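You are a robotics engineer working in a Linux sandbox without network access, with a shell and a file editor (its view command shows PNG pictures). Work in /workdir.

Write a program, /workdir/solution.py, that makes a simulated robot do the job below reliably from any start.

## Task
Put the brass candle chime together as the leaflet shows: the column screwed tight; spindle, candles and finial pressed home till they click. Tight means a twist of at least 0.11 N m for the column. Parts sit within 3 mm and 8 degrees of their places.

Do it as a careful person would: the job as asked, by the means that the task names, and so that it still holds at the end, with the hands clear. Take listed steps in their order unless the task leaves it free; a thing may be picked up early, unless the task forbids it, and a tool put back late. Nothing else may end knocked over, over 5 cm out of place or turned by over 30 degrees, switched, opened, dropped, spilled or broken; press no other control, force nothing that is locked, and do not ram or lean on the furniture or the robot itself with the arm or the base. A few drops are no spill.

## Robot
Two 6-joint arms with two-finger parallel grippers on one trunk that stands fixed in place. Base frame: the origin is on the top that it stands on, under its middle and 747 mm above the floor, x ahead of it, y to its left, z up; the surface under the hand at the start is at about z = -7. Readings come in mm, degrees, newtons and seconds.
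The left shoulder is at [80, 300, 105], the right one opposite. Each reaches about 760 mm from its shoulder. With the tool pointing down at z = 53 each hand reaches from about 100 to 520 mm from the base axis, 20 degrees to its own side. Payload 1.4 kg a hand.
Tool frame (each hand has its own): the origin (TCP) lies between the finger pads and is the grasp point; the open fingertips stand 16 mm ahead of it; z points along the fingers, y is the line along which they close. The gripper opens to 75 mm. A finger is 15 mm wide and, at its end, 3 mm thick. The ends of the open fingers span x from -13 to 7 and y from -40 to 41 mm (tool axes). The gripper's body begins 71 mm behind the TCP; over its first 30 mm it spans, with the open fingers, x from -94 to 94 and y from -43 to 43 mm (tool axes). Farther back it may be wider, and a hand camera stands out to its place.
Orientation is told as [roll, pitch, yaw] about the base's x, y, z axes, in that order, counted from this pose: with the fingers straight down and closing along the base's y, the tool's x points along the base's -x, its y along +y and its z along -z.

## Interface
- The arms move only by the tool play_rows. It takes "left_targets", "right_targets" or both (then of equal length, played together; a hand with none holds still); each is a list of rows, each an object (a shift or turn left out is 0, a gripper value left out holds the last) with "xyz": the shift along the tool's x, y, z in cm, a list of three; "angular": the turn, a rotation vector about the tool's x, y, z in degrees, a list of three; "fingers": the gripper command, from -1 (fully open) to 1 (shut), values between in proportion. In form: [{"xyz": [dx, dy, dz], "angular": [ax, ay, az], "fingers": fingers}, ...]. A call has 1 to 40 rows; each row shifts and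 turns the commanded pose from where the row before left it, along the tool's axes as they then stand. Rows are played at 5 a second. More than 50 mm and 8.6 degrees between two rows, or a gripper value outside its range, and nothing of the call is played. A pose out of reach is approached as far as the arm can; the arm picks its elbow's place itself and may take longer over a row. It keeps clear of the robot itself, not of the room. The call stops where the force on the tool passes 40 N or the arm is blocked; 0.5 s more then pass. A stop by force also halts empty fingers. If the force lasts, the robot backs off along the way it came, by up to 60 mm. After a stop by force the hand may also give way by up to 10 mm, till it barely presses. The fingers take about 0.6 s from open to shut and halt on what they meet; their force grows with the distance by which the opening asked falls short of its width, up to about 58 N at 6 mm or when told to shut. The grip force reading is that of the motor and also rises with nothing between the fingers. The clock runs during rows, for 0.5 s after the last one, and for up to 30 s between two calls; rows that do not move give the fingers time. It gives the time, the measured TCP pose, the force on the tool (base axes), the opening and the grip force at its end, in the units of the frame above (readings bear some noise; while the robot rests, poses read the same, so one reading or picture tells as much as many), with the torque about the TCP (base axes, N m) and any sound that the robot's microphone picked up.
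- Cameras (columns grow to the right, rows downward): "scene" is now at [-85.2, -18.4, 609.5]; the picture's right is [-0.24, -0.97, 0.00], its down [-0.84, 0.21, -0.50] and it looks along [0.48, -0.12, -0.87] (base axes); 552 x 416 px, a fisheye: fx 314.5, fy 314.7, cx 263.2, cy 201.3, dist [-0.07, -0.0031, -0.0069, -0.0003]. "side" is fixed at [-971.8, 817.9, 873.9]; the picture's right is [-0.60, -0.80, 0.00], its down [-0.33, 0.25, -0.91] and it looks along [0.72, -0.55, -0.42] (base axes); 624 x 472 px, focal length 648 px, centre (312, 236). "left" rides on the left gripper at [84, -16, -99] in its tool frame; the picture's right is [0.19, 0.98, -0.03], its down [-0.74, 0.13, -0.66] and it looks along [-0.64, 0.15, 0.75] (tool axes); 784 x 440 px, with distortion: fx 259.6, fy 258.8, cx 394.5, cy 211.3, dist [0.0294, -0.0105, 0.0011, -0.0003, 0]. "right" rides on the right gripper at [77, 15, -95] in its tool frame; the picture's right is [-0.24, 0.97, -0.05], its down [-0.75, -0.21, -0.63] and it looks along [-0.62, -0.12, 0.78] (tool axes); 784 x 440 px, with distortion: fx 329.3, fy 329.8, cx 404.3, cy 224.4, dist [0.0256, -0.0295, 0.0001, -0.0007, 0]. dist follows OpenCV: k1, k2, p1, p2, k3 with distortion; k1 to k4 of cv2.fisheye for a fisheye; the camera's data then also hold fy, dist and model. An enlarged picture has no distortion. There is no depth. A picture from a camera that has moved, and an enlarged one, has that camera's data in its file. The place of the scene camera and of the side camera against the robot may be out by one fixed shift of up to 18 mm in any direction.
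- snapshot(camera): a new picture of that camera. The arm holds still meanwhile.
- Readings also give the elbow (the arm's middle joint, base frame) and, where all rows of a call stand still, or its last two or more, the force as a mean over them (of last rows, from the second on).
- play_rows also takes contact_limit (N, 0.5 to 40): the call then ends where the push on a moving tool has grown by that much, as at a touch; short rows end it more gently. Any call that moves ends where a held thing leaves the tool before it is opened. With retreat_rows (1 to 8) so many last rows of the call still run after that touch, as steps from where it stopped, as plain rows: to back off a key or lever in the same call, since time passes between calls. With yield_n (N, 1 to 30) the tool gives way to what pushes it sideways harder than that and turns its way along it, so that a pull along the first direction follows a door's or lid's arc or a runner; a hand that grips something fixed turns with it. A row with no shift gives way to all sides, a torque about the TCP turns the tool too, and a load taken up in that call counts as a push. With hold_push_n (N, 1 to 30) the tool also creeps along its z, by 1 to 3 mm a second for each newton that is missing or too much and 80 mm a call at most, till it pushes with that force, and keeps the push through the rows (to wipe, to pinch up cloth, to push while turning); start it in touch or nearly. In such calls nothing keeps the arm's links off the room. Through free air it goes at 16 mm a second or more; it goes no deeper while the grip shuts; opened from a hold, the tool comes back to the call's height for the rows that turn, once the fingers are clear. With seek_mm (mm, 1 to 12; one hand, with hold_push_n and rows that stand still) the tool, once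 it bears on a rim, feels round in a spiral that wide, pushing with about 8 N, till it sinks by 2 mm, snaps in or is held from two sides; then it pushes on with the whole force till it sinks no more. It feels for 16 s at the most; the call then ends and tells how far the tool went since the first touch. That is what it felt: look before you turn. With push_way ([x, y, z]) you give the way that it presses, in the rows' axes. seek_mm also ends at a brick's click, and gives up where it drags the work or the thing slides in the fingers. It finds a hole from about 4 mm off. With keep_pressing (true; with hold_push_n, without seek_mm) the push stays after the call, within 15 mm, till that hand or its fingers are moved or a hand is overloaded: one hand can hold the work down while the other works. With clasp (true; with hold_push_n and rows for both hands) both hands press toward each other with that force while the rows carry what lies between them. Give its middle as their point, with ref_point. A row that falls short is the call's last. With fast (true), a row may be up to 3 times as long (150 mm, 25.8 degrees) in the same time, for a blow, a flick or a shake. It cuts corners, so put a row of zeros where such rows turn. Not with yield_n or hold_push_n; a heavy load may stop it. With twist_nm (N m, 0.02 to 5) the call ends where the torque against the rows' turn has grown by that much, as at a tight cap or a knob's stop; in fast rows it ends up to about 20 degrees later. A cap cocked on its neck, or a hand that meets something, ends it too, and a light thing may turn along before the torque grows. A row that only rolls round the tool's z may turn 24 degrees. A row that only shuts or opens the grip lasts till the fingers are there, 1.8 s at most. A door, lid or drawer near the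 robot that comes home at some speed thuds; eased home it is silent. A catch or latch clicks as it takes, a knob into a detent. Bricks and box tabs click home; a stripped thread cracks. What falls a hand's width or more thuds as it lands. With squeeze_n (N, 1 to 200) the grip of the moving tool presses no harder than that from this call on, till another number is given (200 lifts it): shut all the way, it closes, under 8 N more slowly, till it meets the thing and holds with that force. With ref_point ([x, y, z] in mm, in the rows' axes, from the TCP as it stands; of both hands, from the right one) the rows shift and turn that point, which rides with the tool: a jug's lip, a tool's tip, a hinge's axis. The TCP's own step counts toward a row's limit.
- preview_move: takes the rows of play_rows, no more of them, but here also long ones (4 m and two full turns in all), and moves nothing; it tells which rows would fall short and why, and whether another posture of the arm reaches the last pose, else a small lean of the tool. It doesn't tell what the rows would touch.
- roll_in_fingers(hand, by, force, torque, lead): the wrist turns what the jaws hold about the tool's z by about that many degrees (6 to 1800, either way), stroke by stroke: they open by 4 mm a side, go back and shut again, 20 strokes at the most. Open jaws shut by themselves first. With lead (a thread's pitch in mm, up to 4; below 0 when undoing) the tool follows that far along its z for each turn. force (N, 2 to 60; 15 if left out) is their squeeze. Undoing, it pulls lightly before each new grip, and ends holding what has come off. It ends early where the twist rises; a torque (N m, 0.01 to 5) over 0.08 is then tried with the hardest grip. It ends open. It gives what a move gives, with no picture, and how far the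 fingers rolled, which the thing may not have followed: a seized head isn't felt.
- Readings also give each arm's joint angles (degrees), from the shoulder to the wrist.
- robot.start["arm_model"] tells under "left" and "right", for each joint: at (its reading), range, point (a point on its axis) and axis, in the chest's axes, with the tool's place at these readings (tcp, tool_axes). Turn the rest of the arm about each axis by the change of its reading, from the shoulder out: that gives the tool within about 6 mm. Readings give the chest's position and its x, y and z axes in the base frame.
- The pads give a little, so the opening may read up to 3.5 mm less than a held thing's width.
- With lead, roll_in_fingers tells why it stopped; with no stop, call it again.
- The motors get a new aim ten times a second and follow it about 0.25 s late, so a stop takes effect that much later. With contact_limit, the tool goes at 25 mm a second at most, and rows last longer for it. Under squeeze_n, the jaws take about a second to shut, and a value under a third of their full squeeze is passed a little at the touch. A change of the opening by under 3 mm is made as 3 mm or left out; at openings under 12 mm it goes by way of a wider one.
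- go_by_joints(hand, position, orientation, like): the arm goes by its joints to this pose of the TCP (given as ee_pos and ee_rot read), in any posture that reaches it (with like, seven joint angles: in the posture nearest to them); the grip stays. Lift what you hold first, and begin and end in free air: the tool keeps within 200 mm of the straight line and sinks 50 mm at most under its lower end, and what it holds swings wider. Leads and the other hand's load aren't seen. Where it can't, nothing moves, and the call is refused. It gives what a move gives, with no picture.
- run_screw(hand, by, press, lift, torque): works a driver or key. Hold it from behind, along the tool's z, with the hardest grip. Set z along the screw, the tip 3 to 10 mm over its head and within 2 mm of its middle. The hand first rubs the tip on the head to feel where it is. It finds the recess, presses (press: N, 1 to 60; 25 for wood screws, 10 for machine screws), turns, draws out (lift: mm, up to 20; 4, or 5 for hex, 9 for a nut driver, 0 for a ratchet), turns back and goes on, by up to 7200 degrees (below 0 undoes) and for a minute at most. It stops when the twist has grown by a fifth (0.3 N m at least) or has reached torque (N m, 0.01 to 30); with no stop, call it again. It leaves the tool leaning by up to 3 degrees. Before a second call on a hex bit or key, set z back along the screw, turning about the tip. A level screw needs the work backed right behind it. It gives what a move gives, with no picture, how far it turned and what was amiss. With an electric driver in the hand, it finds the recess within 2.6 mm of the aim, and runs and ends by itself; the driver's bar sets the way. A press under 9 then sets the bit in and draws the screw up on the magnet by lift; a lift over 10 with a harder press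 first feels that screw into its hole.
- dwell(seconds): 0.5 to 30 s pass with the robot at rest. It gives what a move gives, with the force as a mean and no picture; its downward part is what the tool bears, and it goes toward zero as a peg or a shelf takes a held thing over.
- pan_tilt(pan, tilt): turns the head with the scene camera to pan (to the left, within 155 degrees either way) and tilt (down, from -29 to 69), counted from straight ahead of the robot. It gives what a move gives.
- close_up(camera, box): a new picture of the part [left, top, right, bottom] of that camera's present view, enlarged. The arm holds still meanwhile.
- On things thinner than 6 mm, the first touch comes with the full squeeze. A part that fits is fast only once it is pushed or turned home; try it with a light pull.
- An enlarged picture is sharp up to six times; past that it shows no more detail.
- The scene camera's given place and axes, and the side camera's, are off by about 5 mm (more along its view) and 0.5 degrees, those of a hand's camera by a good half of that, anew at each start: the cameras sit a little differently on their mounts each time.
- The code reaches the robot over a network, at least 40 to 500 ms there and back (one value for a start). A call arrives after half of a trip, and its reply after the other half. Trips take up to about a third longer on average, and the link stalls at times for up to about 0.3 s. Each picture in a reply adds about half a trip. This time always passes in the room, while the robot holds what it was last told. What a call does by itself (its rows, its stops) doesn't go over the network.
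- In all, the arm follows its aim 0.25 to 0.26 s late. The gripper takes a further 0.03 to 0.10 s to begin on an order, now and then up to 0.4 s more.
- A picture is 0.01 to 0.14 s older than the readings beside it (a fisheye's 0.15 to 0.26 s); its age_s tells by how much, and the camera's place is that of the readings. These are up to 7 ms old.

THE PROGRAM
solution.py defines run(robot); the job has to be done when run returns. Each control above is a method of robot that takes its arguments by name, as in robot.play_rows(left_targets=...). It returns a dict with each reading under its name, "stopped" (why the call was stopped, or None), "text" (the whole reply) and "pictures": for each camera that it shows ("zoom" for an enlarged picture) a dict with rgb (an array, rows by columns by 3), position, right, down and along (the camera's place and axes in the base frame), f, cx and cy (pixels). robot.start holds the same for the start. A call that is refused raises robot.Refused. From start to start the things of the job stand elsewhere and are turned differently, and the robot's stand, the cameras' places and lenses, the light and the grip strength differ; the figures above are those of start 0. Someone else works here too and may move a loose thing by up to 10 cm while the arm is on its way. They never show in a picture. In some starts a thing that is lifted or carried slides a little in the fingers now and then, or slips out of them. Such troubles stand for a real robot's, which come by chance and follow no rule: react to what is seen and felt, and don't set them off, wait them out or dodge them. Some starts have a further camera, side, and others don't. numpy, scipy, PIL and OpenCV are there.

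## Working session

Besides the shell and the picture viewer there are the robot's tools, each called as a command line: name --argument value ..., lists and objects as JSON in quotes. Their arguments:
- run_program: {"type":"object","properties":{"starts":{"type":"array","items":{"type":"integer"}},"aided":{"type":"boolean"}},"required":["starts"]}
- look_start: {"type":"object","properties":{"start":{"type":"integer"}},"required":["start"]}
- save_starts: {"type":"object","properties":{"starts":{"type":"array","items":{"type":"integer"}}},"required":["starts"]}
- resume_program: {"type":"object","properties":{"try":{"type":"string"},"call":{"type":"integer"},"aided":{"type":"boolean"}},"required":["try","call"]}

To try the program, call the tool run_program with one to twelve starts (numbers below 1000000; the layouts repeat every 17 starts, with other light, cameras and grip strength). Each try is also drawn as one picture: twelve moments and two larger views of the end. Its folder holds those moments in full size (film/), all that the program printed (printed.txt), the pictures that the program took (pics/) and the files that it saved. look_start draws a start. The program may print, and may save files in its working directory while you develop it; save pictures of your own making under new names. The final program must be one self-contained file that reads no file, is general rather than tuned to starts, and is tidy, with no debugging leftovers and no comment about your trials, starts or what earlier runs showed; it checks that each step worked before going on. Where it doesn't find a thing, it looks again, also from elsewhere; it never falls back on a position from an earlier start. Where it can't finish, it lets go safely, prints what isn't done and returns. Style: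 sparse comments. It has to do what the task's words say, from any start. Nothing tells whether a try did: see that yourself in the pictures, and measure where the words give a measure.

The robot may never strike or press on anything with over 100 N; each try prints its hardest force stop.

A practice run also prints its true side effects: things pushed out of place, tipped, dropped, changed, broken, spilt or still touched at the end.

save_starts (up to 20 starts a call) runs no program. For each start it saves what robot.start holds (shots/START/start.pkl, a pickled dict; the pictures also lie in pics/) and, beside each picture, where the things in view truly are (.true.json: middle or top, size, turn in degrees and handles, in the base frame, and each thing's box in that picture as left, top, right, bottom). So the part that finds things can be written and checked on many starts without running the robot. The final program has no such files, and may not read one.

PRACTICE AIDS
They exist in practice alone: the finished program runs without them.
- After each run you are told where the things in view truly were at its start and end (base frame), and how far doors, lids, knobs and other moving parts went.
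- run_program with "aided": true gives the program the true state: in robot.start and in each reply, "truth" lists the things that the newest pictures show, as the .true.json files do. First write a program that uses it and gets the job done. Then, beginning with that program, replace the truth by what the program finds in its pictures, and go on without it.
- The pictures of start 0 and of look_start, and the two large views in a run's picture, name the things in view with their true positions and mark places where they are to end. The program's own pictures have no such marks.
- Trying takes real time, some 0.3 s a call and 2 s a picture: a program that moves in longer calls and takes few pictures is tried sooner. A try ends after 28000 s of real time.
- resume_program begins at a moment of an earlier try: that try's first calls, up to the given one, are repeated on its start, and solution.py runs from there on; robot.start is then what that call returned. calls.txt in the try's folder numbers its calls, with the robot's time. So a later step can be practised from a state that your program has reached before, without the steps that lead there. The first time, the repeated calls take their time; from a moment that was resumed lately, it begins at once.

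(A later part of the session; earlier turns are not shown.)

```bash
cd /workdir && ls -la . src tools exp runs && wc -l src/*.py
```

```text
.:
total 48
drwxr-xr-x 10 agent agent 4096 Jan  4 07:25 .
drwxr-xr-x 22 root  root  4096 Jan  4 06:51 ..
drwxr-xr-x  3 agent agent 4096 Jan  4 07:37 exp
drwxr-xr-x  2 agent agent 4096 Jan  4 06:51 pics
drwxr-xr-x 12 agent agent 4096 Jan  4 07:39 runs
drwxr-xr-x 19 agent agent 4096 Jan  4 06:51 shots
-rw-r--r--  1 agent agent 1318 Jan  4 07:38 solution.py
drwxr-xr-x  3 agent agent 4096 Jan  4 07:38 src
drwxr-xr-x  3 agent agent 4096 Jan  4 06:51 start0
drwxr-xr-x  2 agent agent 4096 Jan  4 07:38 tools
drwxr-xr-x  2 agent agent 4096 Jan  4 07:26 v

exp:
total 68
drwxr-xr-x  3 agent agent 4096 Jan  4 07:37 .
drwxr-xr-x 10 agent agent 4096 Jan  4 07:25 ..
drwxr-xr-x  2 agent agent 4096 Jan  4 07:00 __pycache__
-rw-r--r--  1 agent agent  764 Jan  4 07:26 car.pkl
-rw-r--r--  1 agent agent 2126 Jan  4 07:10 fitk.py
-rw-r--r--  1 agent agent 5389 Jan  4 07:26 fitshape.py
-rw-r--r--  1 agent agent  696 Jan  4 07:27 fr.py
-rw-r--r--  1 agent agent 1490 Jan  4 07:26 fs2.py
-rw-r--r--  1 agent agent 1521 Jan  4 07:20 grip.py
-rw-r--r--  1 agent agent  582 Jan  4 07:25 half.py
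-rw-r--r--  1 agent agent 2810 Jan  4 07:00 kin0.py
-rw-r--r--  1 agent agent 2399 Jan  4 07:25 meas.py
-rw-r--r--  1 agent agent 4059 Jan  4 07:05 sfm.py
-rw-r--r--  1 agent agent  378 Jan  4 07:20 show.py
-rw-r--r--  1 agent agent 2738 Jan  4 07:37 t_cal.py
-rw-r--r--  1 agent agent 2103 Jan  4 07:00 util.py

runs:
total 48
drwxr-xr-x 12 agent agent 4096 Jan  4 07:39 .
drwxr-xr-x 10 agent agent 4096 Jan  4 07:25 ..
drwxr-xr-x  2 agent agent 4096 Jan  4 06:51 002_start0
drwxr-xr-x  4 agent agent 4096 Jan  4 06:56 003_start0
drwxr-xr-x  4 agent agent 4096 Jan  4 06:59 004_start0
drwxr-xr-x  4 agent agent 4096 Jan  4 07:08 005_start11
drwxr-xr-x  4 agent agent 4096 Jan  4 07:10 005_start13
drwxr-xr-x  4 agent agent 4096 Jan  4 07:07 005_start2
drwxr-xr-x  4 agent agent 4096 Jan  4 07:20 006_start2
drwxr-xr-x  4 agent agent 4096 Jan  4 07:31 007_start12
drwxr-xr-x  4 agent agent 4096 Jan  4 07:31 007_start2
drwxr-xr-x  5 agent agent 4096 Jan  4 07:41 008_start17

src:
total 84
drwxr-xr-x  3 agent agent 4096 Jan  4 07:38 .
drwxr-xr-x 10 agent agent 4096 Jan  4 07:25 ..
drwxr-xr-x  2 agent agent 4096 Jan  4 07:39 __pycache__
-rw-r--r--  1 agent agent 1974 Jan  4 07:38 a_geom.py
-rw-r--r--  1 agent agent 6443 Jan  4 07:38 b_shape.py
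-rw-r--r--  1 agent agent 4697 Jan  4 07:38 c_parts.py
-rw-r--r--  1 agent agent 5725 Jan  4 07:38 d_view.py
-rw-r--r--  1 agent agent 2639 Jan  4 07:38 dev.py
-rw-r--r--  1 agent agent 9908 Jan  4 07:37 e_belief.py
-rw-r--r--  1 agent agent 9722 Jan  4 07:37 f_arm.py
-rw-r--r--  1 agent agent 6198 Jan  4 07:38 g_space.py
-rw-r--r--  1 agent agent 7177 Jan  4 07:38 i_cell.py

tools:
total 20
drwxr-xr-x  2 agent agent 4096 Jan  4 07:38 .
drwxr-xr-x 10 agent agent 4096 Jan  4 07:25 ..
-rw-r--r--  1 agent agent  837 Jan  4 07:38 ed.py
-rw-r--r--  1 agent agent  882 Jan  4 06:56 mont.py
-rw-r--r--  1 agent agent  621 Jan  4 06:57 summ.py
   82 src/a_geom.py
  123 src/b_shape.py
   97 src/c_parts.py
  127 src/d_view.py
   50 src/dev.py
  231 src/e_belief.py
  209 src/f_arm.py
  128 src/g_space.py
  142 src/i_cell.py
 1189 total
```

```bash
cd /workdir && cat src/a_geom.py src/b_shape.py src/c_parts.py
```

```text
"""Puts the brass candle chime together with two arms, guided by their cameras and the head's."""
import itertools
import math
from dataclasses import dataclass
from functools import cached_property

import cv2
import numpy as np
from scipy import ndimage
from scipy.linalg import block_diag
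from scipy.sparse.csgraph import dijkstra
from scipy.spatial import ConvexHull, cKDTree
from scipy.spatial.transform import Rotation

X, Y, UP = np.eye(3)
RAD = math.pi / 180
norm = np.linalg.norm


# ---------------------------------------------------------------- geometry

def unit(v):
    v = np.asarray(v, float)
    return v / np.maximum(norm(v, axis=-1, keepdims=True), 1e-12)


def rot(vector):
    return cv2.Rodrigues(np.asarray(vector, float))[0]


def rotvec(R):
    return Rotation.from_matrix(R).as_rotvec()


def pose(R=None, p=(0, 0, 0)):
    T = np.eye(4)
    if R is not None:
        T[:3, :3] = R
    T[:3, 3] = p
    return T


def inv(T):
    return pose(T[:3, :3].T, -T[:3, :3].T @ T[:3, 3])


def apply(T, points):
    return np.asarray(points, float) @ T[:3, :3].T + T[:3, 3]


def shifted(T, shift):
    return pose(T[:3, :3], T[:3, 3] + shift)


def nudged(T, step):
    """T shifted by step[:3] and turned about its own origin by step[3:], both in base axes."""
    return pose(rot(step[3:]) @ T[:3, :3], T[:3, 3] + step[:3])


def offset(T, origin):
    return np.r_[T[:3, 3] - origin[:3, 3], rotvec(T[:3, :3] @ origin[:3, :3].T)]


def angle(a, b):
    return math.degrees(math.acos(np.clip(unit(a) @ unit(b), -1, 1)))


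def swing(a, b):
    """The least turn that takes direction a to b."""
    return rot(unit(np.cross(a, b)) * angle(a, b) * RAD)


def frame(z, x=X):
    z = unit(z)
    if norm(np.cross(z, x)) < 1e-3:
        x = np.roll(z, 1) * (1, -1, 1) + 0.1 * Y
    y = unit(np.cross(z, x))
    return np.column_stack([np.cross(y, z), y, z])


def heading(degrees):
    return np.array([math.cos(degrees * RAD), math.sin(degrees * RAD), 0.0])
from a_geom import *  # DEV


# ---------------------------------------------------------------- solids and their outlines

def hull(points):
    planes = ConvexHull(np.asarray(points, float)).equations
    return np.unique(planes.round(5), axis=0)


def box(x, y, z):
    return np.array(list(itertools.product(x, y, z)), float)


def ring(radius, z, count):
    a = (np.arange(count) + 0.5) * 2 * math.pi / count
    return np.column_stack([radius * np.cos(a), radius * np.sin(a), np.full(count, float(z))])


def between(a, b, step):
    count = max(1, round(norm(np.subtract(b, a)) / step))
    return np.linspace(a, b, 2 * count + 1)[1::2]


def thinned(points, size):
    return points[np.unique(np.round(points / size), axis=0, return_index=True)[1]]


class Shape:
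    """A solid of turned profiles [(x, y, [(r, z), ...])], flat polygons and convex blocks."""

    def __init__(self, lathes=(), plates=(), blocks=(), step=1.5):
        edges, sides, cones, skin = [np.zeros((0, 14))], [], [], []
        for x, y, profile in lathes:
            profile, at = np.array(profile, float), np.array([x, y, 0.0])
            along = unit(np.diff(profile, axis=0))
            out = along[:, ::-1] * (1, -1)
            for a, b, n in zip(profile, profile[1:], out):
                for r, z in between(a, b, 1.5 * step):
                    skin.append(at + ring(r, z, int(4 + 3 * r / step)))
                if b[1] > a[1]:
                    cones.append([x, y, *a, *b])
                    sides += [[x, y, *p, *n, way] for p in between(a, b, step) for way in (1, -1)]
            for (r, z), n1, n2, ahead in zip(profile[1:], out, out[1:], along[1:]):
                radial = ring(1, 0, int(np.clip(2 * math.pi * r / step, 12, 90)))
                flags = np.tile([ahead @ n1 < 0, n1 @ n2 < 0.65], (len(radial), 1))
                edges.append(np.hstack([at + r * radial + z * UP, np.cross(UP, radial),
                                        n1[0] * radial + n1[1] * UP, n2[0] * radial + n2[1] * UP, flags]))
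        self.blocks = [hull(b) for b in blocks]
        self.corners = np.vstack([np.zeros((0, 3)), *blocks])
        for corners, planes in zip(blocks, self.blocks):
            chords = np.vstack([corners] + [between(a, b, 12) for a, b in itertools.combinations(corners, 2)])
            skin.append(thinned(chords[(chords @ planes[:, :3].T + planes[:, 3]).max(1) > -1], 14))
        for corners in plates:
            corners = np.array(corners, float)
            middle = corners.mean(0)
            face = unit(np.cross(corners[0] - middle, corners[1] - middle))
            self.blocks.append(hull(np.vstack([corners + 0.1 * face, corners - 0.1 * face])))
            for a, b in zip(corners, np.roll(corners, -1, 0)):
                out = 0.001 * unit(np.cross(b - a, face))
                rim = between(a, b, step)
                edges.append([[*p, *unit(b - a), *(out + face), *(out - face), 1, 1] for p in rim])
                skin += [middle + share * (rim[::2] - middle) for share in (0.5, 0.9)] + [[a]]
        self.edges, self.sides = np.vstack(edges), np.reshape(sides, (-1, 7))
        skin = np.vstack([self.corners, self.edges[:, :3], *skin])
        self.cones, self.skin = np.reshape(cones, (-1, 6)), thinned(skin, 2 + 1.5 * step)
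        self.middle = (skin.min(0) + skin.max(0)) / 2
        self.radius = norm(skin - self.middle, axis=1).max()
        self.cage = box(*zip(skin.min(0), skin.max(0)))

    @cached_property
    def faces(self):
        most = max(len(b) for b in self.blocks)
        return np.stack([np.resize(b, (most, 4)) for b in self.blocks], 1).astype(np.float32)

    def distance(self, points):
        """No more than each point's distance from the blocks; below 0 inside."""
        faces = self.faces.reshape(-1, 4)
        heights = faces[:, :3] @ points.T.astype(np.float32) + faces[:, 3:]
        return heights.reshape(*self.faces.shape[:2], -1).max(0).min(0)

    def hides(self, points, eye):
        """Which of the points this solid hides from the eye."""
        hidden = np.zeros(len(points), bool)
        d = eye - points
        t = np.clip(((self.middle - points) * d).sum(1) / (d * d).sum(1), 0, 1)
        near = np.flatnonzero(norm(points + t[:, None] * d - self.middle, axis=1) < self.radius)
        if not len(near):
            return hidden
        p, d = points[near], d[near] + 1e-7
        if len(self.cones):
            x, y, r0, z0, r1, z1 = self.cones.T
            ta, tb = (z0 - p[:, 2:]) / d[:, 2:], (z1 - p[:, 2:]) / d[:, 2:]
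            first, last = np.maximum(np.minimum(ta, tb), 0), np.minimum(np.maximum(ta, tb), 1)
            slope = (r1 - r0) / (z1 - z0)
            px, py, r, dr = p[:, :1] - x, p[:, 1:2] - y, r0 + slope * (p[:, 2:] - z0), slope * d[:, 2:]
            a = d[:, :1] ** 2 + d[:, 1:2] ** 2 - dr * dr
            b, c = px * d[:, :1] + py * d[:, 1:2] - r * dr, px * px + py * py - r * r
            t = np.where(a > 0, np.clip(-b / a, first, last), np.where(a * (first + last) + 2 * b > 0, first, last))
            hidden[near] = ((first < last) & ((a * t + 2 * b) * t + c < 0)).any(1)
        for planes in self.blocks:
            rate = d @ planes[:, :3].T
            t = -(p @ planes[:, :3].T + planes[:, 3]) / rate
            hidden[near] |= np.where(rate < 0, t, 0).max(1, initial=0) < np.where(rate > 0, t, 1).min(1, initial=1)
        return hidden

    def outline(self, eye):
        """Points on the edges that the eye sees: place, tangent, outward normal, whether on the rim."""
        e = self.edges
        sight = eye - e[:, :3]
        f1, f2 = (sight * e[:, 6:9]).sum(1) > 0, (sight * e[:, 9:12]).sum(1) > 0
        rim = (e[:, 12] > 0) & (f1 != f2)
        keep = rim | (e[:, 13] > 0) & f1 & f2
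        e, rim = e[keep], rim[keep]
        x, y, r, z, nr, nz, way = self.sides.T
        cos = (nr * r - nz * (eye[2] - z)) / (nr * np.hypot(eye[0] - x, eye[1] - y) + 1e-9)
        a = np.arctan2(eye[1] - y, eye[0] - x) + way * np.arccos(np.clip(cos, -1, 1))
        c, s = np.cos(a), np.sin(a)
        side = np.column_stack([x + r * c, y + r * s, z, -nz * c, -nz * s, nr, nr * c, nr * s, nz])[abs(cos) < 0.98]
        found = np.vstack([np.hstack([e[:, :6], unit(e[:, 6:9] + e[:, 9:12])]), side])
        rim = np.r_[rim, np.ones(len(side), bool)]
        seen = ~self.hides(found[:, :3] + 0.12 * found[:, 6:], eye)
        return found[seen, :3], found[seen, 3:6], found[seen, 6:], rim[seen]
from b_shape import *  # DEV


# ---------------------------------------------------------------- the kit

POSTS = [(54, 0), (-54, 0)]
CUPS = [tuple(62.2 * heading(a)[:2]) for a in (45, 135, 225, 315)]
PLATE_Z, STUD_Z, CUP_Z, SHOULDER_Z, PIN_Z = 8.3, 25, 26.1, 84, 100
BOARD_Z = 8


def turned(*profile):
    return [(0, 0, profile)]


def around(corners, count):
    return [np.array(corners) @ rot(UP * 2 * math.pi * k / count).T for k in range(count)]


def holder(x, y, radius):
    return x, y, [(radius + 2, BOARD_Z), (radius, BOARD_Z), (radius, 24), (0, 24)]


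def board(x, y, holders):
    return Shape(holders, [[(x, y, BOARD_Z), (-x, y, BOARD_Z), (-x, -y, BOARD_Z), (x, -y, BOARD_Z)]], step=4)


@dataclass(eq=False)
class Kind:
    """A sort of thing; heights count along its axis from its lower end."""
    name: str
    colour: str
    shape: Shape
    period: float = 0       # turn about the axis after which it looks the same; 0 if round
    rests: tuple = (0,)     # tilts in which it may lie


BASE = Kind('base', 'brass', Shape(
    turned((0, 0), (82, 0), (82, 6), (79.2, PLATE_Z), (0, PLATE_Z))
    + turned((4, PLATE_Z), (3, PLATE_Z), (3, 23.6), (2, STUD_Z), (0, STUD_Z))
    + [(*p, [(9, PLATE_Z), (7, PLATE_Z), (4, 18.3), (4, SHOULDER_Z), (2, SHOULDER_Z), (2, 96.6), (0.6, PIN_Z),
             (0, PIN_Z)]) for p in POSTS]
    + [(*p, [(12, PLATE_Z), (16, 11), (9.4, 11), (9.4, CUP_Z), (6.2, CUP_Z), (6.2, 11)]) for p in CUPS],
    step=2), period=180)
COLUMN = Kind('column', 'brass', Shape(turned(
    (3.3, 3), (3.3, 0), (12, 0), (12, 15), (11.2, 15), (6, 24), (7.75, 35), (5.9, 45), (10, 52), (12.3, 52),
    (12.3, 67), (7.5, 67), (7.5, 85), (2.6, 85), (2.6, 82))), rests=(89, 78, 100, 0, 180))
SPINDLE = Kind('spindle', 'steel', Shape(turned(
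    (0, 0), (1.1, 0), (2.5, 3), (2.5, 18), (7, 18), (7, 32), (2.5, 32), (2.5, 110.3), (1.1, 114), (0, 114))),
    rests=(0, 93))
BELL = Kind('bell', 'steel', Shape(turned(
    (0, 0), (18, 0), (17.3, 4), (15, 10), (10, 15), (6, 16.4), (6, 30), (2.3, 30), (2.3, 27)), step=1),
    rests=(0, 18, 120, 180))
CANDLE = Kind('candle', 'red', Shape(turned(
    (0, 0), (5, 0), (6, 2), (6, 72), (2, 79), (0.6, 79), (0.6, 85), (0, 85))), rests=(0, 90))
CAROUSEL = Kind('carousel', 'brass', Shape(turned(
    (0, 36), (36, 36), (36, 37), (6, 37), (6, 80), (3.1, 80), (3.1, 77))), rests=(0, 12, 123))
FAN = Kind('fan wheel', 'brass', Shape(
    turned((2.8, 3), (2.8, 0), (8, 0), (8, 24), (2.8, 24), (2.8, 21)),
    around(np.array([(8, -2.4, 0), (57.5, -17.4, 0), (60.7, -16.3, 0), (65.3, -3, 0), (65.3, 3, 0), (60.7, 16.3, 0),
                     (57.5, 17.4, 0), (8, 2.4, 0)]) @ rot(X * 19.6 * RAD).T + 7.8 * UP, 8), step=2), period=45)
FINIAL = Kind('finial', 'brass', Shape(turned(
    (2.8, 3), (2.8, 0), (8, 0), (8, 12), (5, 12), (9.4, 17.2), (9.3, 22.7), (6.4, 25.8), (2.9, 29), (1, 36),
    (0, 36)), step=1), rests=(85, 60, 110, 0))
CANDLE_BOARD = Kind('candle board', 'wood', board(90, 110, []), period=180)
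PARTS_BOARD = Kind('parts board', 'wood', board(130, 120, []), period=180)
LEAFLET = Kind('leaflet', 'paper', Shape(
    plates=[[(0, -210, 1), (0, 210, 1), (135, 210, 265), (135, -210, 265)]], step=8), period=360)


# ---------------------------------------------------------------- the robot's build

JOINTS = [((0, 0, 0), 2), ((20, 0, 0), 1), ((0, 0, 264), 1), ((245, 0, 60), 1), ((74, 0, 0), 2), ((0, 0, 0), 0)]
FLANGE = pose(rot(Y * math.pi / 2), (166.3, 0, -44))
MASSES = np.array([0, 1.47, 0.98, 0.47, 0.4, 0.6])
MASS_CENTRES = np.array([(0, 0, 0), (0, 0, 132), (122, 0, 54), (60, 0, 55), (35, 0, 0), (90, 0, -8)])
FULL_OPENING = 75


def drum(a, b, radius):
    rim = ring(radius * 1.05, 0, 8) @ frame(np.subtract(b, a)).T
    return np.vstack([rim + a, rim + b])


LINK_BLOCKS = [
    [drum((0, 0, -105), (0, 0, 0), 42), drum((20, -42, 0), (20, 42, 0), 36)],
    [box((-28, 28), (-36, 36), (0, 264)), drum((0, -42, 264), (0, 42, 264), 36)],
    [drum((0, 0, 0), (60, 0, 55), 38), box((50, 245), (-32, 32), (35, 85)), drum((245, -36, 60), (245, 36, 60), 32)],
    [box((0, 45), (-38, 38), (-20, 85)), drum((72, 0, 35), (72, 0, 100), 32)],
    [drum((-32, 0, 0), (78, 0, 0), 30)]]
FINGER_BLOCKS = [
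    np.array([(x, y, z) for z, back, thick in section for x in (back, 5.5) for y in (0, thick)], float)
    for section in ([(16, -9, 2.5), (-14, -37, 7.5)], [(-14, -37, 7.5), (-42, -66, 19)],
                    [(-42, -66, 19), (-58, -98, 25), (-71, -98, 25)])]
PALM_BLOCK = box((-98, 7), (-48, 48), (-92, -66))
FIXED = Shape(blocks=[box((18, 102), (180, 402), (-10, 2)), box((18, 102), (-402, -180), (-10, 2)),
                      drum((0, 0, -10), (0, 0, 55), 54), drum((0, 0, 50), (-70, 0, 330), 34)])
```

```bash
cd /workdir && cat src/d_view.py src/e_belief.py
```

```text
from c_parts import *  # DEV


# ---------------------------------------------------------------- pictures

WAYS = 8


def ramp(value, low, high):
    return np.clip((value - low) / (high - low), 0, 1)


def camera_pose(picture):
    axes = np.column_stack([picture[key] for key in ('right', 'down', 'along')])
    return pose(Rotation.from_matrix(axes).as_matrix(), picture['position'])


def way_of(normals):
    return np.round(np.arctan2(normals[..., 1], normals[..., 0]) * WAYS / math.pi).astype(int) % WAYS


class Lens:
    """Where directions fall in a camera's plain, distorted picture."""

    def __init__(self, picture):
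        self.f = np.array([picture['f'], picture.get('fy', picture['f'])])
        self.centre = np.array([picture['cx'], picture['cy']])
        self.size = np.array(picture['rgb'].shape[1::-1])
        self.fisheye = picture.get('model') == 'fisheye'
        self.k = np.r_[1, list(picture.get('dist', ()))[:4 if self.fisheye else 2]][::-1]

    def pixels(self, points):
        flat = points[..., :2] / np.maximum(points[..., 2:], 1e-3)
        r = norm(flat, axis=-1, keepdims=True) + 1e-9
        bent = np.arctan(r) if self.fisheye else r
        return self.centre + self.f * flat / r * bent * np.polyval(self.k, np.minimum(bent, 1.4) ** 2)

    def shows(self, points, border=0):
        uv = self.pixels(points)
        return ((uv > border) & (uv < self.size - border)).all(-1) & (points[..., 2] > 20)


class View:
    """An enlarged picture, good for as long as its camera stands still."""

    def __init__(self, camera, rgb, f, centre):
        self.camera, self.rgb, self.f, self.centre = camera, np.ascontiguousarray(rgb), f, np.array(centre)
        self.size = np.array(rgb.shape[1::-1])

    def pixels(self, local):
        return self.centre + self.f * local[..., :2] / np.maximum(local[..., 2:], 1)

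    def project(self, points):
        return self.pixels(apply(inv(self.camera.pose()), points))

    def inside(self, uv, border=3):
        return ((uv > border) & (uv < self.size - 1 - border)).all(-1)

    def rays(self, uv):
        flat = (np.atleast_2d(uv) - self.centre) / self.f
        return np.column_stack([flat, np.ones(len(flat))]) @ self.camera.pose()[:3, :3].T

    def at_height(self, uv, z):
        eye, rays = self.camera.pose()[:3, 3], self.rays(uv)
        return eye + rays * ((z - eye[2]) / np.minimum(rays[:, 2], -1e-3))[:, None]

    def scaled(self, factor):
        rgb = cv2.resize(self.rgb, None, fx=factor, fy=factor, interpolation=cv2.INTER_AREA)
        return View(self.camera, rgb, self.f * factor, (self.centre + 0.5) * factor - 0.5)

    @cached_property
    def smooth(self):
        return cv2.GaussianBlur(self.rgb.astype(np.float32), (0, 0), 0.9)

    @cached_property
    def slopes(self):
        return [cv2.Sobel(self.smooth, -1, *order, scale=1 / 8) for order in ((1, 0), (0, 1))]

    @cached_property
    def grain(self):
        return 0.6 + float(np.percentile(norm(self.slopes[0][::5, ::5], axis=2), 40))

    @cached_property
    def edge_distance(self):
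        """For each of WAYS edge directions, every pixel's distance to the nearest such edge."""
        gx, gy = self.slopes
        found = cv2.Canny((8 * gx).astype(np.int16), (8 * gy).astype(np.int16), 10 * self.grain, 20 * self.grain,
                          L2gradient=True)
        v, u = np.nonzero(found)
        a, b = gx[v, u], gy[v, u]
        way = np.arctan2(2 * (a * b).sum(1), (a * a - b * b).sum(1)) * WAYS / (2 * math.pi)
        maps = np.empty((WAYS, *found.shape), np.uint8)
        for k in range(WAYS):
            alike = abs((way - k + WAYS / 2) % WAYS - WAYS / 2) < 0.85
            free = np.ones(found.shape, np.uint8)
            free[v[alike], u[alike]] = 0
            maps[k] = cv2.convertScaleAbs(cv2.distanceTransform(free, cv2.DIST_L2, 3))
        return maps

    @cached_property
    def colours(self):
        """How much each pixel looks like each material, from 0 to 1."""
        r, g, b = np.moveaxis(np.log(self.smooth + 8), 2, 0)
        yellow, red = g - b, r - g
        return {
            'brass': ramp(yellow, 0.35, 0.6) * ramp(red, 0.75, 0.55),
            'red': ramp(red, 0.5, 0.8) * ramp(yellow, 0.55, 0.35),
            'wood': ramp(yellow, 0.04, 0.12) * ramp(yellow, 0.55, 0.42) * ramp(red, -0.08, 0) * ramp(g, 4.5, 4.8),
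            'paper': ramp(abs(r - b), 0.24, 0.16) * ramp(g, 4.6, 4.9),
            'steel': ramp(abs(r - b), 0.25, 0.12) * ramp(abs(red), 0.3, 0.15) * ramp(g, 4.2, 4.6)}

    def edges_across(self, uv, normals, reach):
        """The strongest edges along each normal: their offsets in pixels and how sure they are."""
        steps = np.arange(-math.ceil(reach) - 1, math.ceil(reach) + 2)
        grid = (uv[:, None] + steps[:, None] * normals[:, None]).astype(np.float32)
        aside = (1.5 * normals[:, None, ::-1] * (1, -1)).astype(np.float32)
        gx, gy = [sum(cv2.remap(g, grid + k * aside, None, cv2.INTER_LINEAR) for k in (-1, 0, 1)) / 3
                  for g in self.slopes]
        nx, ny = normals.T[:, :, None, None].astype(np.float32)
        across, along = norm(gx * nx + gy * ny, axis=2), norm(gx * ny - gy * nx, axis=2)
        before, here, after = across[:, :-2], across[:, 1:-1], across[:, 2:]
        peak = (here >= before) & (here > after) & (here > 2.5 * along[:, 1:-1])
        strength = np.maximum(here - self.grain, 0) * peak
        offsets = steps[1:-1] + np.clip(0.5 * (after - before) / np.maximum(2 * here - before - after, 1e-6), -1, 1)
        best = np.argsort(-strength, axis=1)[:, :5]
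        strength = np.take_along_axis(strength, best, 1)
        return np.take_along_axis(offsets, best, 1), strength / (strength + 3 * self.grain)
from d_view import *  # DEV


# ---------------------------------------------------------------- what is believed about cameras, arms and things

def spread(shift, turn):
    """Standard deviations of a pose, from millimetres and degrees (one value or three each)."""
    return np.r_[np.ones(3) * shift, np.ones(3) * turn * RAD]


def twist_basis(R, p):
    """Maps a shift and a turn about p, in the axes R, to a twist about the base frame's origin."""
    return np.block([[R, np.cross(p, R.T).T], [np.zeros((3, 3)), R]])


class Belief:
    """One Kalman filter over all estimates, six numbers each."""

    def __init__(self):
        self.estimates, self.cov = [], np.zeros((0, 0))

    def save(self):
        return [e.value for e in self.estimates], self.cov.copy()

    def restore(self, saved, step=None):
        self.cov = saved[1].copy()
        for e, value in zip(self.estimates, saved[0]):
            if step is None or not step[e.at].any():
                e.value = value
            else:
                e.value = nudged(value, step[e.at]) if value.ndim == 2 else value + step[e.at]

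    def twist(self, *terms):
        J = np.zeros((6, len(self.cov)))
        for estimate, columns in terms:
            J[:, estimate.at] = columns
        return J


class Estimate:
    def __init__(self, belief, value, sigma):
        self.belief, self.at = belief, slice(len(belief.cov), len(belief.cov) + 6)
        belief.estimates.append(self)
        belief.cov = np.pad(belief.cov, (0, 6))
        self.reset(value, sigma)

    def reset(self, value, sigma):
        self.value = value
        self.loosen(sigma, keep=0)

    def loosen(self, sigma, keep=1):
        cov, keep = self.belief.cov, np.ones(6) * keep
        cov[self.at] *= keep[:, None]
        cov[:, self.at] *= keep
        cov[self.at, self.at] += np.diag(np.square(sigma))


class Placed:
    """A pose that is estimated, either in the base frame or in the tool frame of its carrier."""

    def __init__(self, belief, T, sigma, carrier=None, pivot=(0, 0, 0)):
        self.belief, self.estimate = belief, Estimate(belief, T, sigma)
        self.carrier, self.pivot = carrier, np.array(pivot, float)

    def put(self, T, sigma, carrier=None, pivot=None):
        self.carrier = carrier
        self.pivot = self.pivot if pivot is None else np.array(pivot, float)
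        T = T @ pose(p=self.pivot)
        self.estimate.reset(inv(carrier.pose()) @ T if carrier else T, sigma)

    def local(self):
        return self.estimate.value @ pose(p=-self.pivot)

    def pose(self):
        return self.carrier.pose() @ self.local() if self.carrier else self.local()

    def twist(self):
        if not self.carrier:
            return self.belief.twist((self.estimate, twist_basis(np.eye(3), self.estimate.value[:3, 3])))
        tool = self.carrier.pose()
        own = twist_basis(tool[:3, :3], apply(tool, self.estimate.value[:3, 3]))
        return self.carrier.twist() + self.belief.twist((self.estimate, own))


class Camera(Placed):
    def __init__(self, belief, name, picture, T, sigma, carrier=None):
        super().__init__(belief, T, sigma, carrier)
        self.name, self.lens = name, Lens(picture)


class Body(Placed):
    def __init__(self, belief, kind):
        super().__init__(belief, np.eye(4), spread(1, 1), pivot=kind.shape.middle)
        self.kind, self.shape, self.known, self.fitted = kind, kind.shape, False, False

    def point(self, height):
        return apply(self.pose(), height * UP)

    def middle(self):
        return apply(self.pose(), self.shape.middle)

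    def axis(self):
        return self.pose()[:3, 2]

    def skin(self):
        return apply(self.pose(), self.shape.skin)


def unhidden(points, eye, solids):
    seen = np.ones(len(points), bool)
    for shape, T in solids:
        back = inv(T)
        seen[seen] = ~shape.hides(apply(back, points[seen]), apply(back, eye))
    return seen


class Trace:
    """The outline of one body, as one view would show it at the pose T."""

    def __init__(self, view, body, T, solids, most=260):
        self.view, self.body, self.support = view, body, 0.0
        eye = view.camera.pose()[:3, 3]
        points, tangents, normals, rim = body.shape.outline(apply(inv(T), eye))
        keep = np.flatnonzero(view.inside(view.project(apply(T, points))))
        self.share = len(keep) / max(len(points), 1)
        if len(keep) > most:
            keep = keep[np.random.default_rng(0).permutation(len(keep))[:most]]
        seen = unhidden(apply(T, points[keep] + 0.3 * normals[keep]), eye, solids)
        self.share *= seen.mean() if len(keep) else 0
        keep = keep[seen]
        self.points, self.tangents, self.normals, self.rim = points[keep], tangents[keep], normals[keep], rim[keep]
        self.scale = view.f / max(apply(inv(view.camera.pose()) @ T, body.shape.middle)[2], 40)

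    def __len__(self):
        return len(self.points)

    def pixels(self, T):
        M = inv(self.view.camera.pose()) @ T
        uv = self.view.pixels(apply(M, self.points))
        along = unit(self.view.pixels(apply(M, self.points + 0.1 * self.tangents)) - uv)
        return uv, along[:, ::-1] * (1, -1)

    def aim_at(self, T):
        self.anchors, self.across = self.pixels(T)
        self.offsets, self.sure = np.zeros((len(self), 1)), np.ones((len(self), 1))

    def seek_edges(self, reach):
        self.anchors, self.across = self.pixels(self.body.pose())
        self.offsets, self.sure = self.view.edges_across(self.anchors, self.across, reach)

    def equations(self, blur, gate):
        """Normal equations for the body's twist against the camera's."""
        camera = self.view.camera.pose()
        world = apply(self.body.pose(), self.points)
        local = apply(inv(camera), world)
        misses = self.offsets - ((self.view.pixels(local) - self.anchors) * self.across).sum(1)[:, None]
        weights = self.sure * np.exp(-0.5 * (misses / (gate * (1 + 0.05 * self.scale))) ** 2)
        total = weights.sum(1) + 1e-9
        self.hits = ((abs(misses) < 1 + 0.08 * self.scale) & (self.sure > 0.1)).any(1)
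        self.support = self.hits.mean()
        depth = np.maximum(local[:, 2:], 1)
        slope = np.column_stack([self.across, -(self.across * local[:, :2] / depth).sum(1)]) * self.view.f / depth
        slope = slope @ camera[:3, :3].T
        rows = np.hstack([slope, np.cross(world, slope)])
        # Neighbouring edge points err together, so a whole outline counts as 25 points at most.
        weight = total / (total + 0.15) / max(len(self) / 25, 3) / (blur ** 2 + (0.06 * self.scale) ** 2)
        return rows.T @ (rows * weight[:, None]), rows.T @ (weight * (weights * misses).sum(1) / total)


def fit(belief, traces, guesses=None, reach=6):
    """Updates the belief so that the traces lie on edges; guesses tell where to begin."""
    saved, step = belief.save(), np.zeros(len(belief.cov))

    def improve(blur, gate):
        J = np.vstack([t.body.twist() - t.view.camera.twist() for t in traces])
        parts = [t.equations(blur, gate) for t in traces]
        H, b = block_diag(*[p[0] for p in parts]), np.concatenate([p[1] for p in parts])
        PJ = saved[1] @ J.T
        gain = np.linalg.solve((np.eye(len(J)) + H @ J @ PJ).T, PJ.T).T
        step[:] = gain @ (b + H @ (J @ step))
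        belief.restore(saved, step)
        return gain, H @ PJ.T

    if guesses:
        for t in traces:
            t.aim_at(guesses.get(t.body, t.body.pose()))
            t.sure *= t.body in guesses
        for _ in range(3):
            improve(1, 1e4)
    for gates in ((reach / 2, reach / 3, reach / 4), (1.5, 1.2, 0.9), (0.7, 0.7)):
        for t in traces:
            t.seek_edges(2.5 * gates[0] * (1 + 0.05 * t.scale) + 1)
        for gate in gates:
            gain, rest = improve(0.6 * gate, gate)
    cov = saved[1] - gain @ rest
    belief.cov = (cov + cov.T) / 2


def edge_score(traces, poses, tolerance):
    """For each pose, the share of outline points that lie within about tolerance mm of a like edge."""
    total, count = 0, 0
    for t in traces:
        every = len(t) // 110 + 1
        M = (inv(t.view.camera.pose()) @ poses)[:, :3].astype(np.float32)
        x, y, z = np.moveaxis(M[:, :, :3] @ t.points[::every].T.astype(np.float32) + M[:, :, 3:], 1, 0)
        z = np.float32(t.view.f) / np.maximum(z, 1)
        u = (x * z + np.float32(t.view.centre[0] + 0.5)).astype(int).clip(0, t.view.size[0] - 1)
        v = (y * z + np.float32(t.view.centre[1] + 0.5)).astype(int).clip(0, t.view.size[1] - 1)
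        distance = t.view.edge_distance[way_of(t.pixels(poses[0])[1][::every]), v, u]
        total = total + np.maximum(1 - distance / (1.5 + tolerance * t.scale), 0).sum(1)
        count += distance.shape[1]
    return total / count


def search(traces, T, cov, rng, count=1200):
    """The pose near T that best suits the edges; cov spreads the middle's shift and turn, in base axes."""
    shape = traces[0].body.shape
    middle, root = apply(T, shape.middle), np.linalg.cholesky(cov + 1e-9 * np.eye(6))
    wide = math.sqrt(np.trace(cov[:3, :3]) / 3 + np.trace(cov[3:, 3:]) * shape.radius ** 2 / 12)
    steps = np.zeros((1, 6))
    for shrink, keep in ((1.2, 60), (0.45, 30), (0.2, 12), (0.1, 5), (0.04, 1)):
        fresh = steps[rng.integers(len(steps), size=count)] + shrink * rng.normal(size=(count, 6)) @ root.T
        steps = np.vstack([steps, fresh])
        turns = Rotation.from_rotvec(steps[:, 3:]).as_matrix()
        poses = np.tile(T, (len(steps), 1, 1))
        poses[:, :3, :3] = turns @ T[:3, :3]
        poses[:, :3, 3] = middle + steps[:, :3] + turns @ (T[:3, 3] - middle)
        score = edge_score(traces, poses, 0.7 * shrink * wide) - 0.002 * (np.linalg.solve(root, steps.T) ** 2).sum(0)
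        best = np.argsort(-score)[:keep]
        steps, count = steps[best], max(count * 2 // 3, 200)
    return poses[best[0]], score[best[0]]
```

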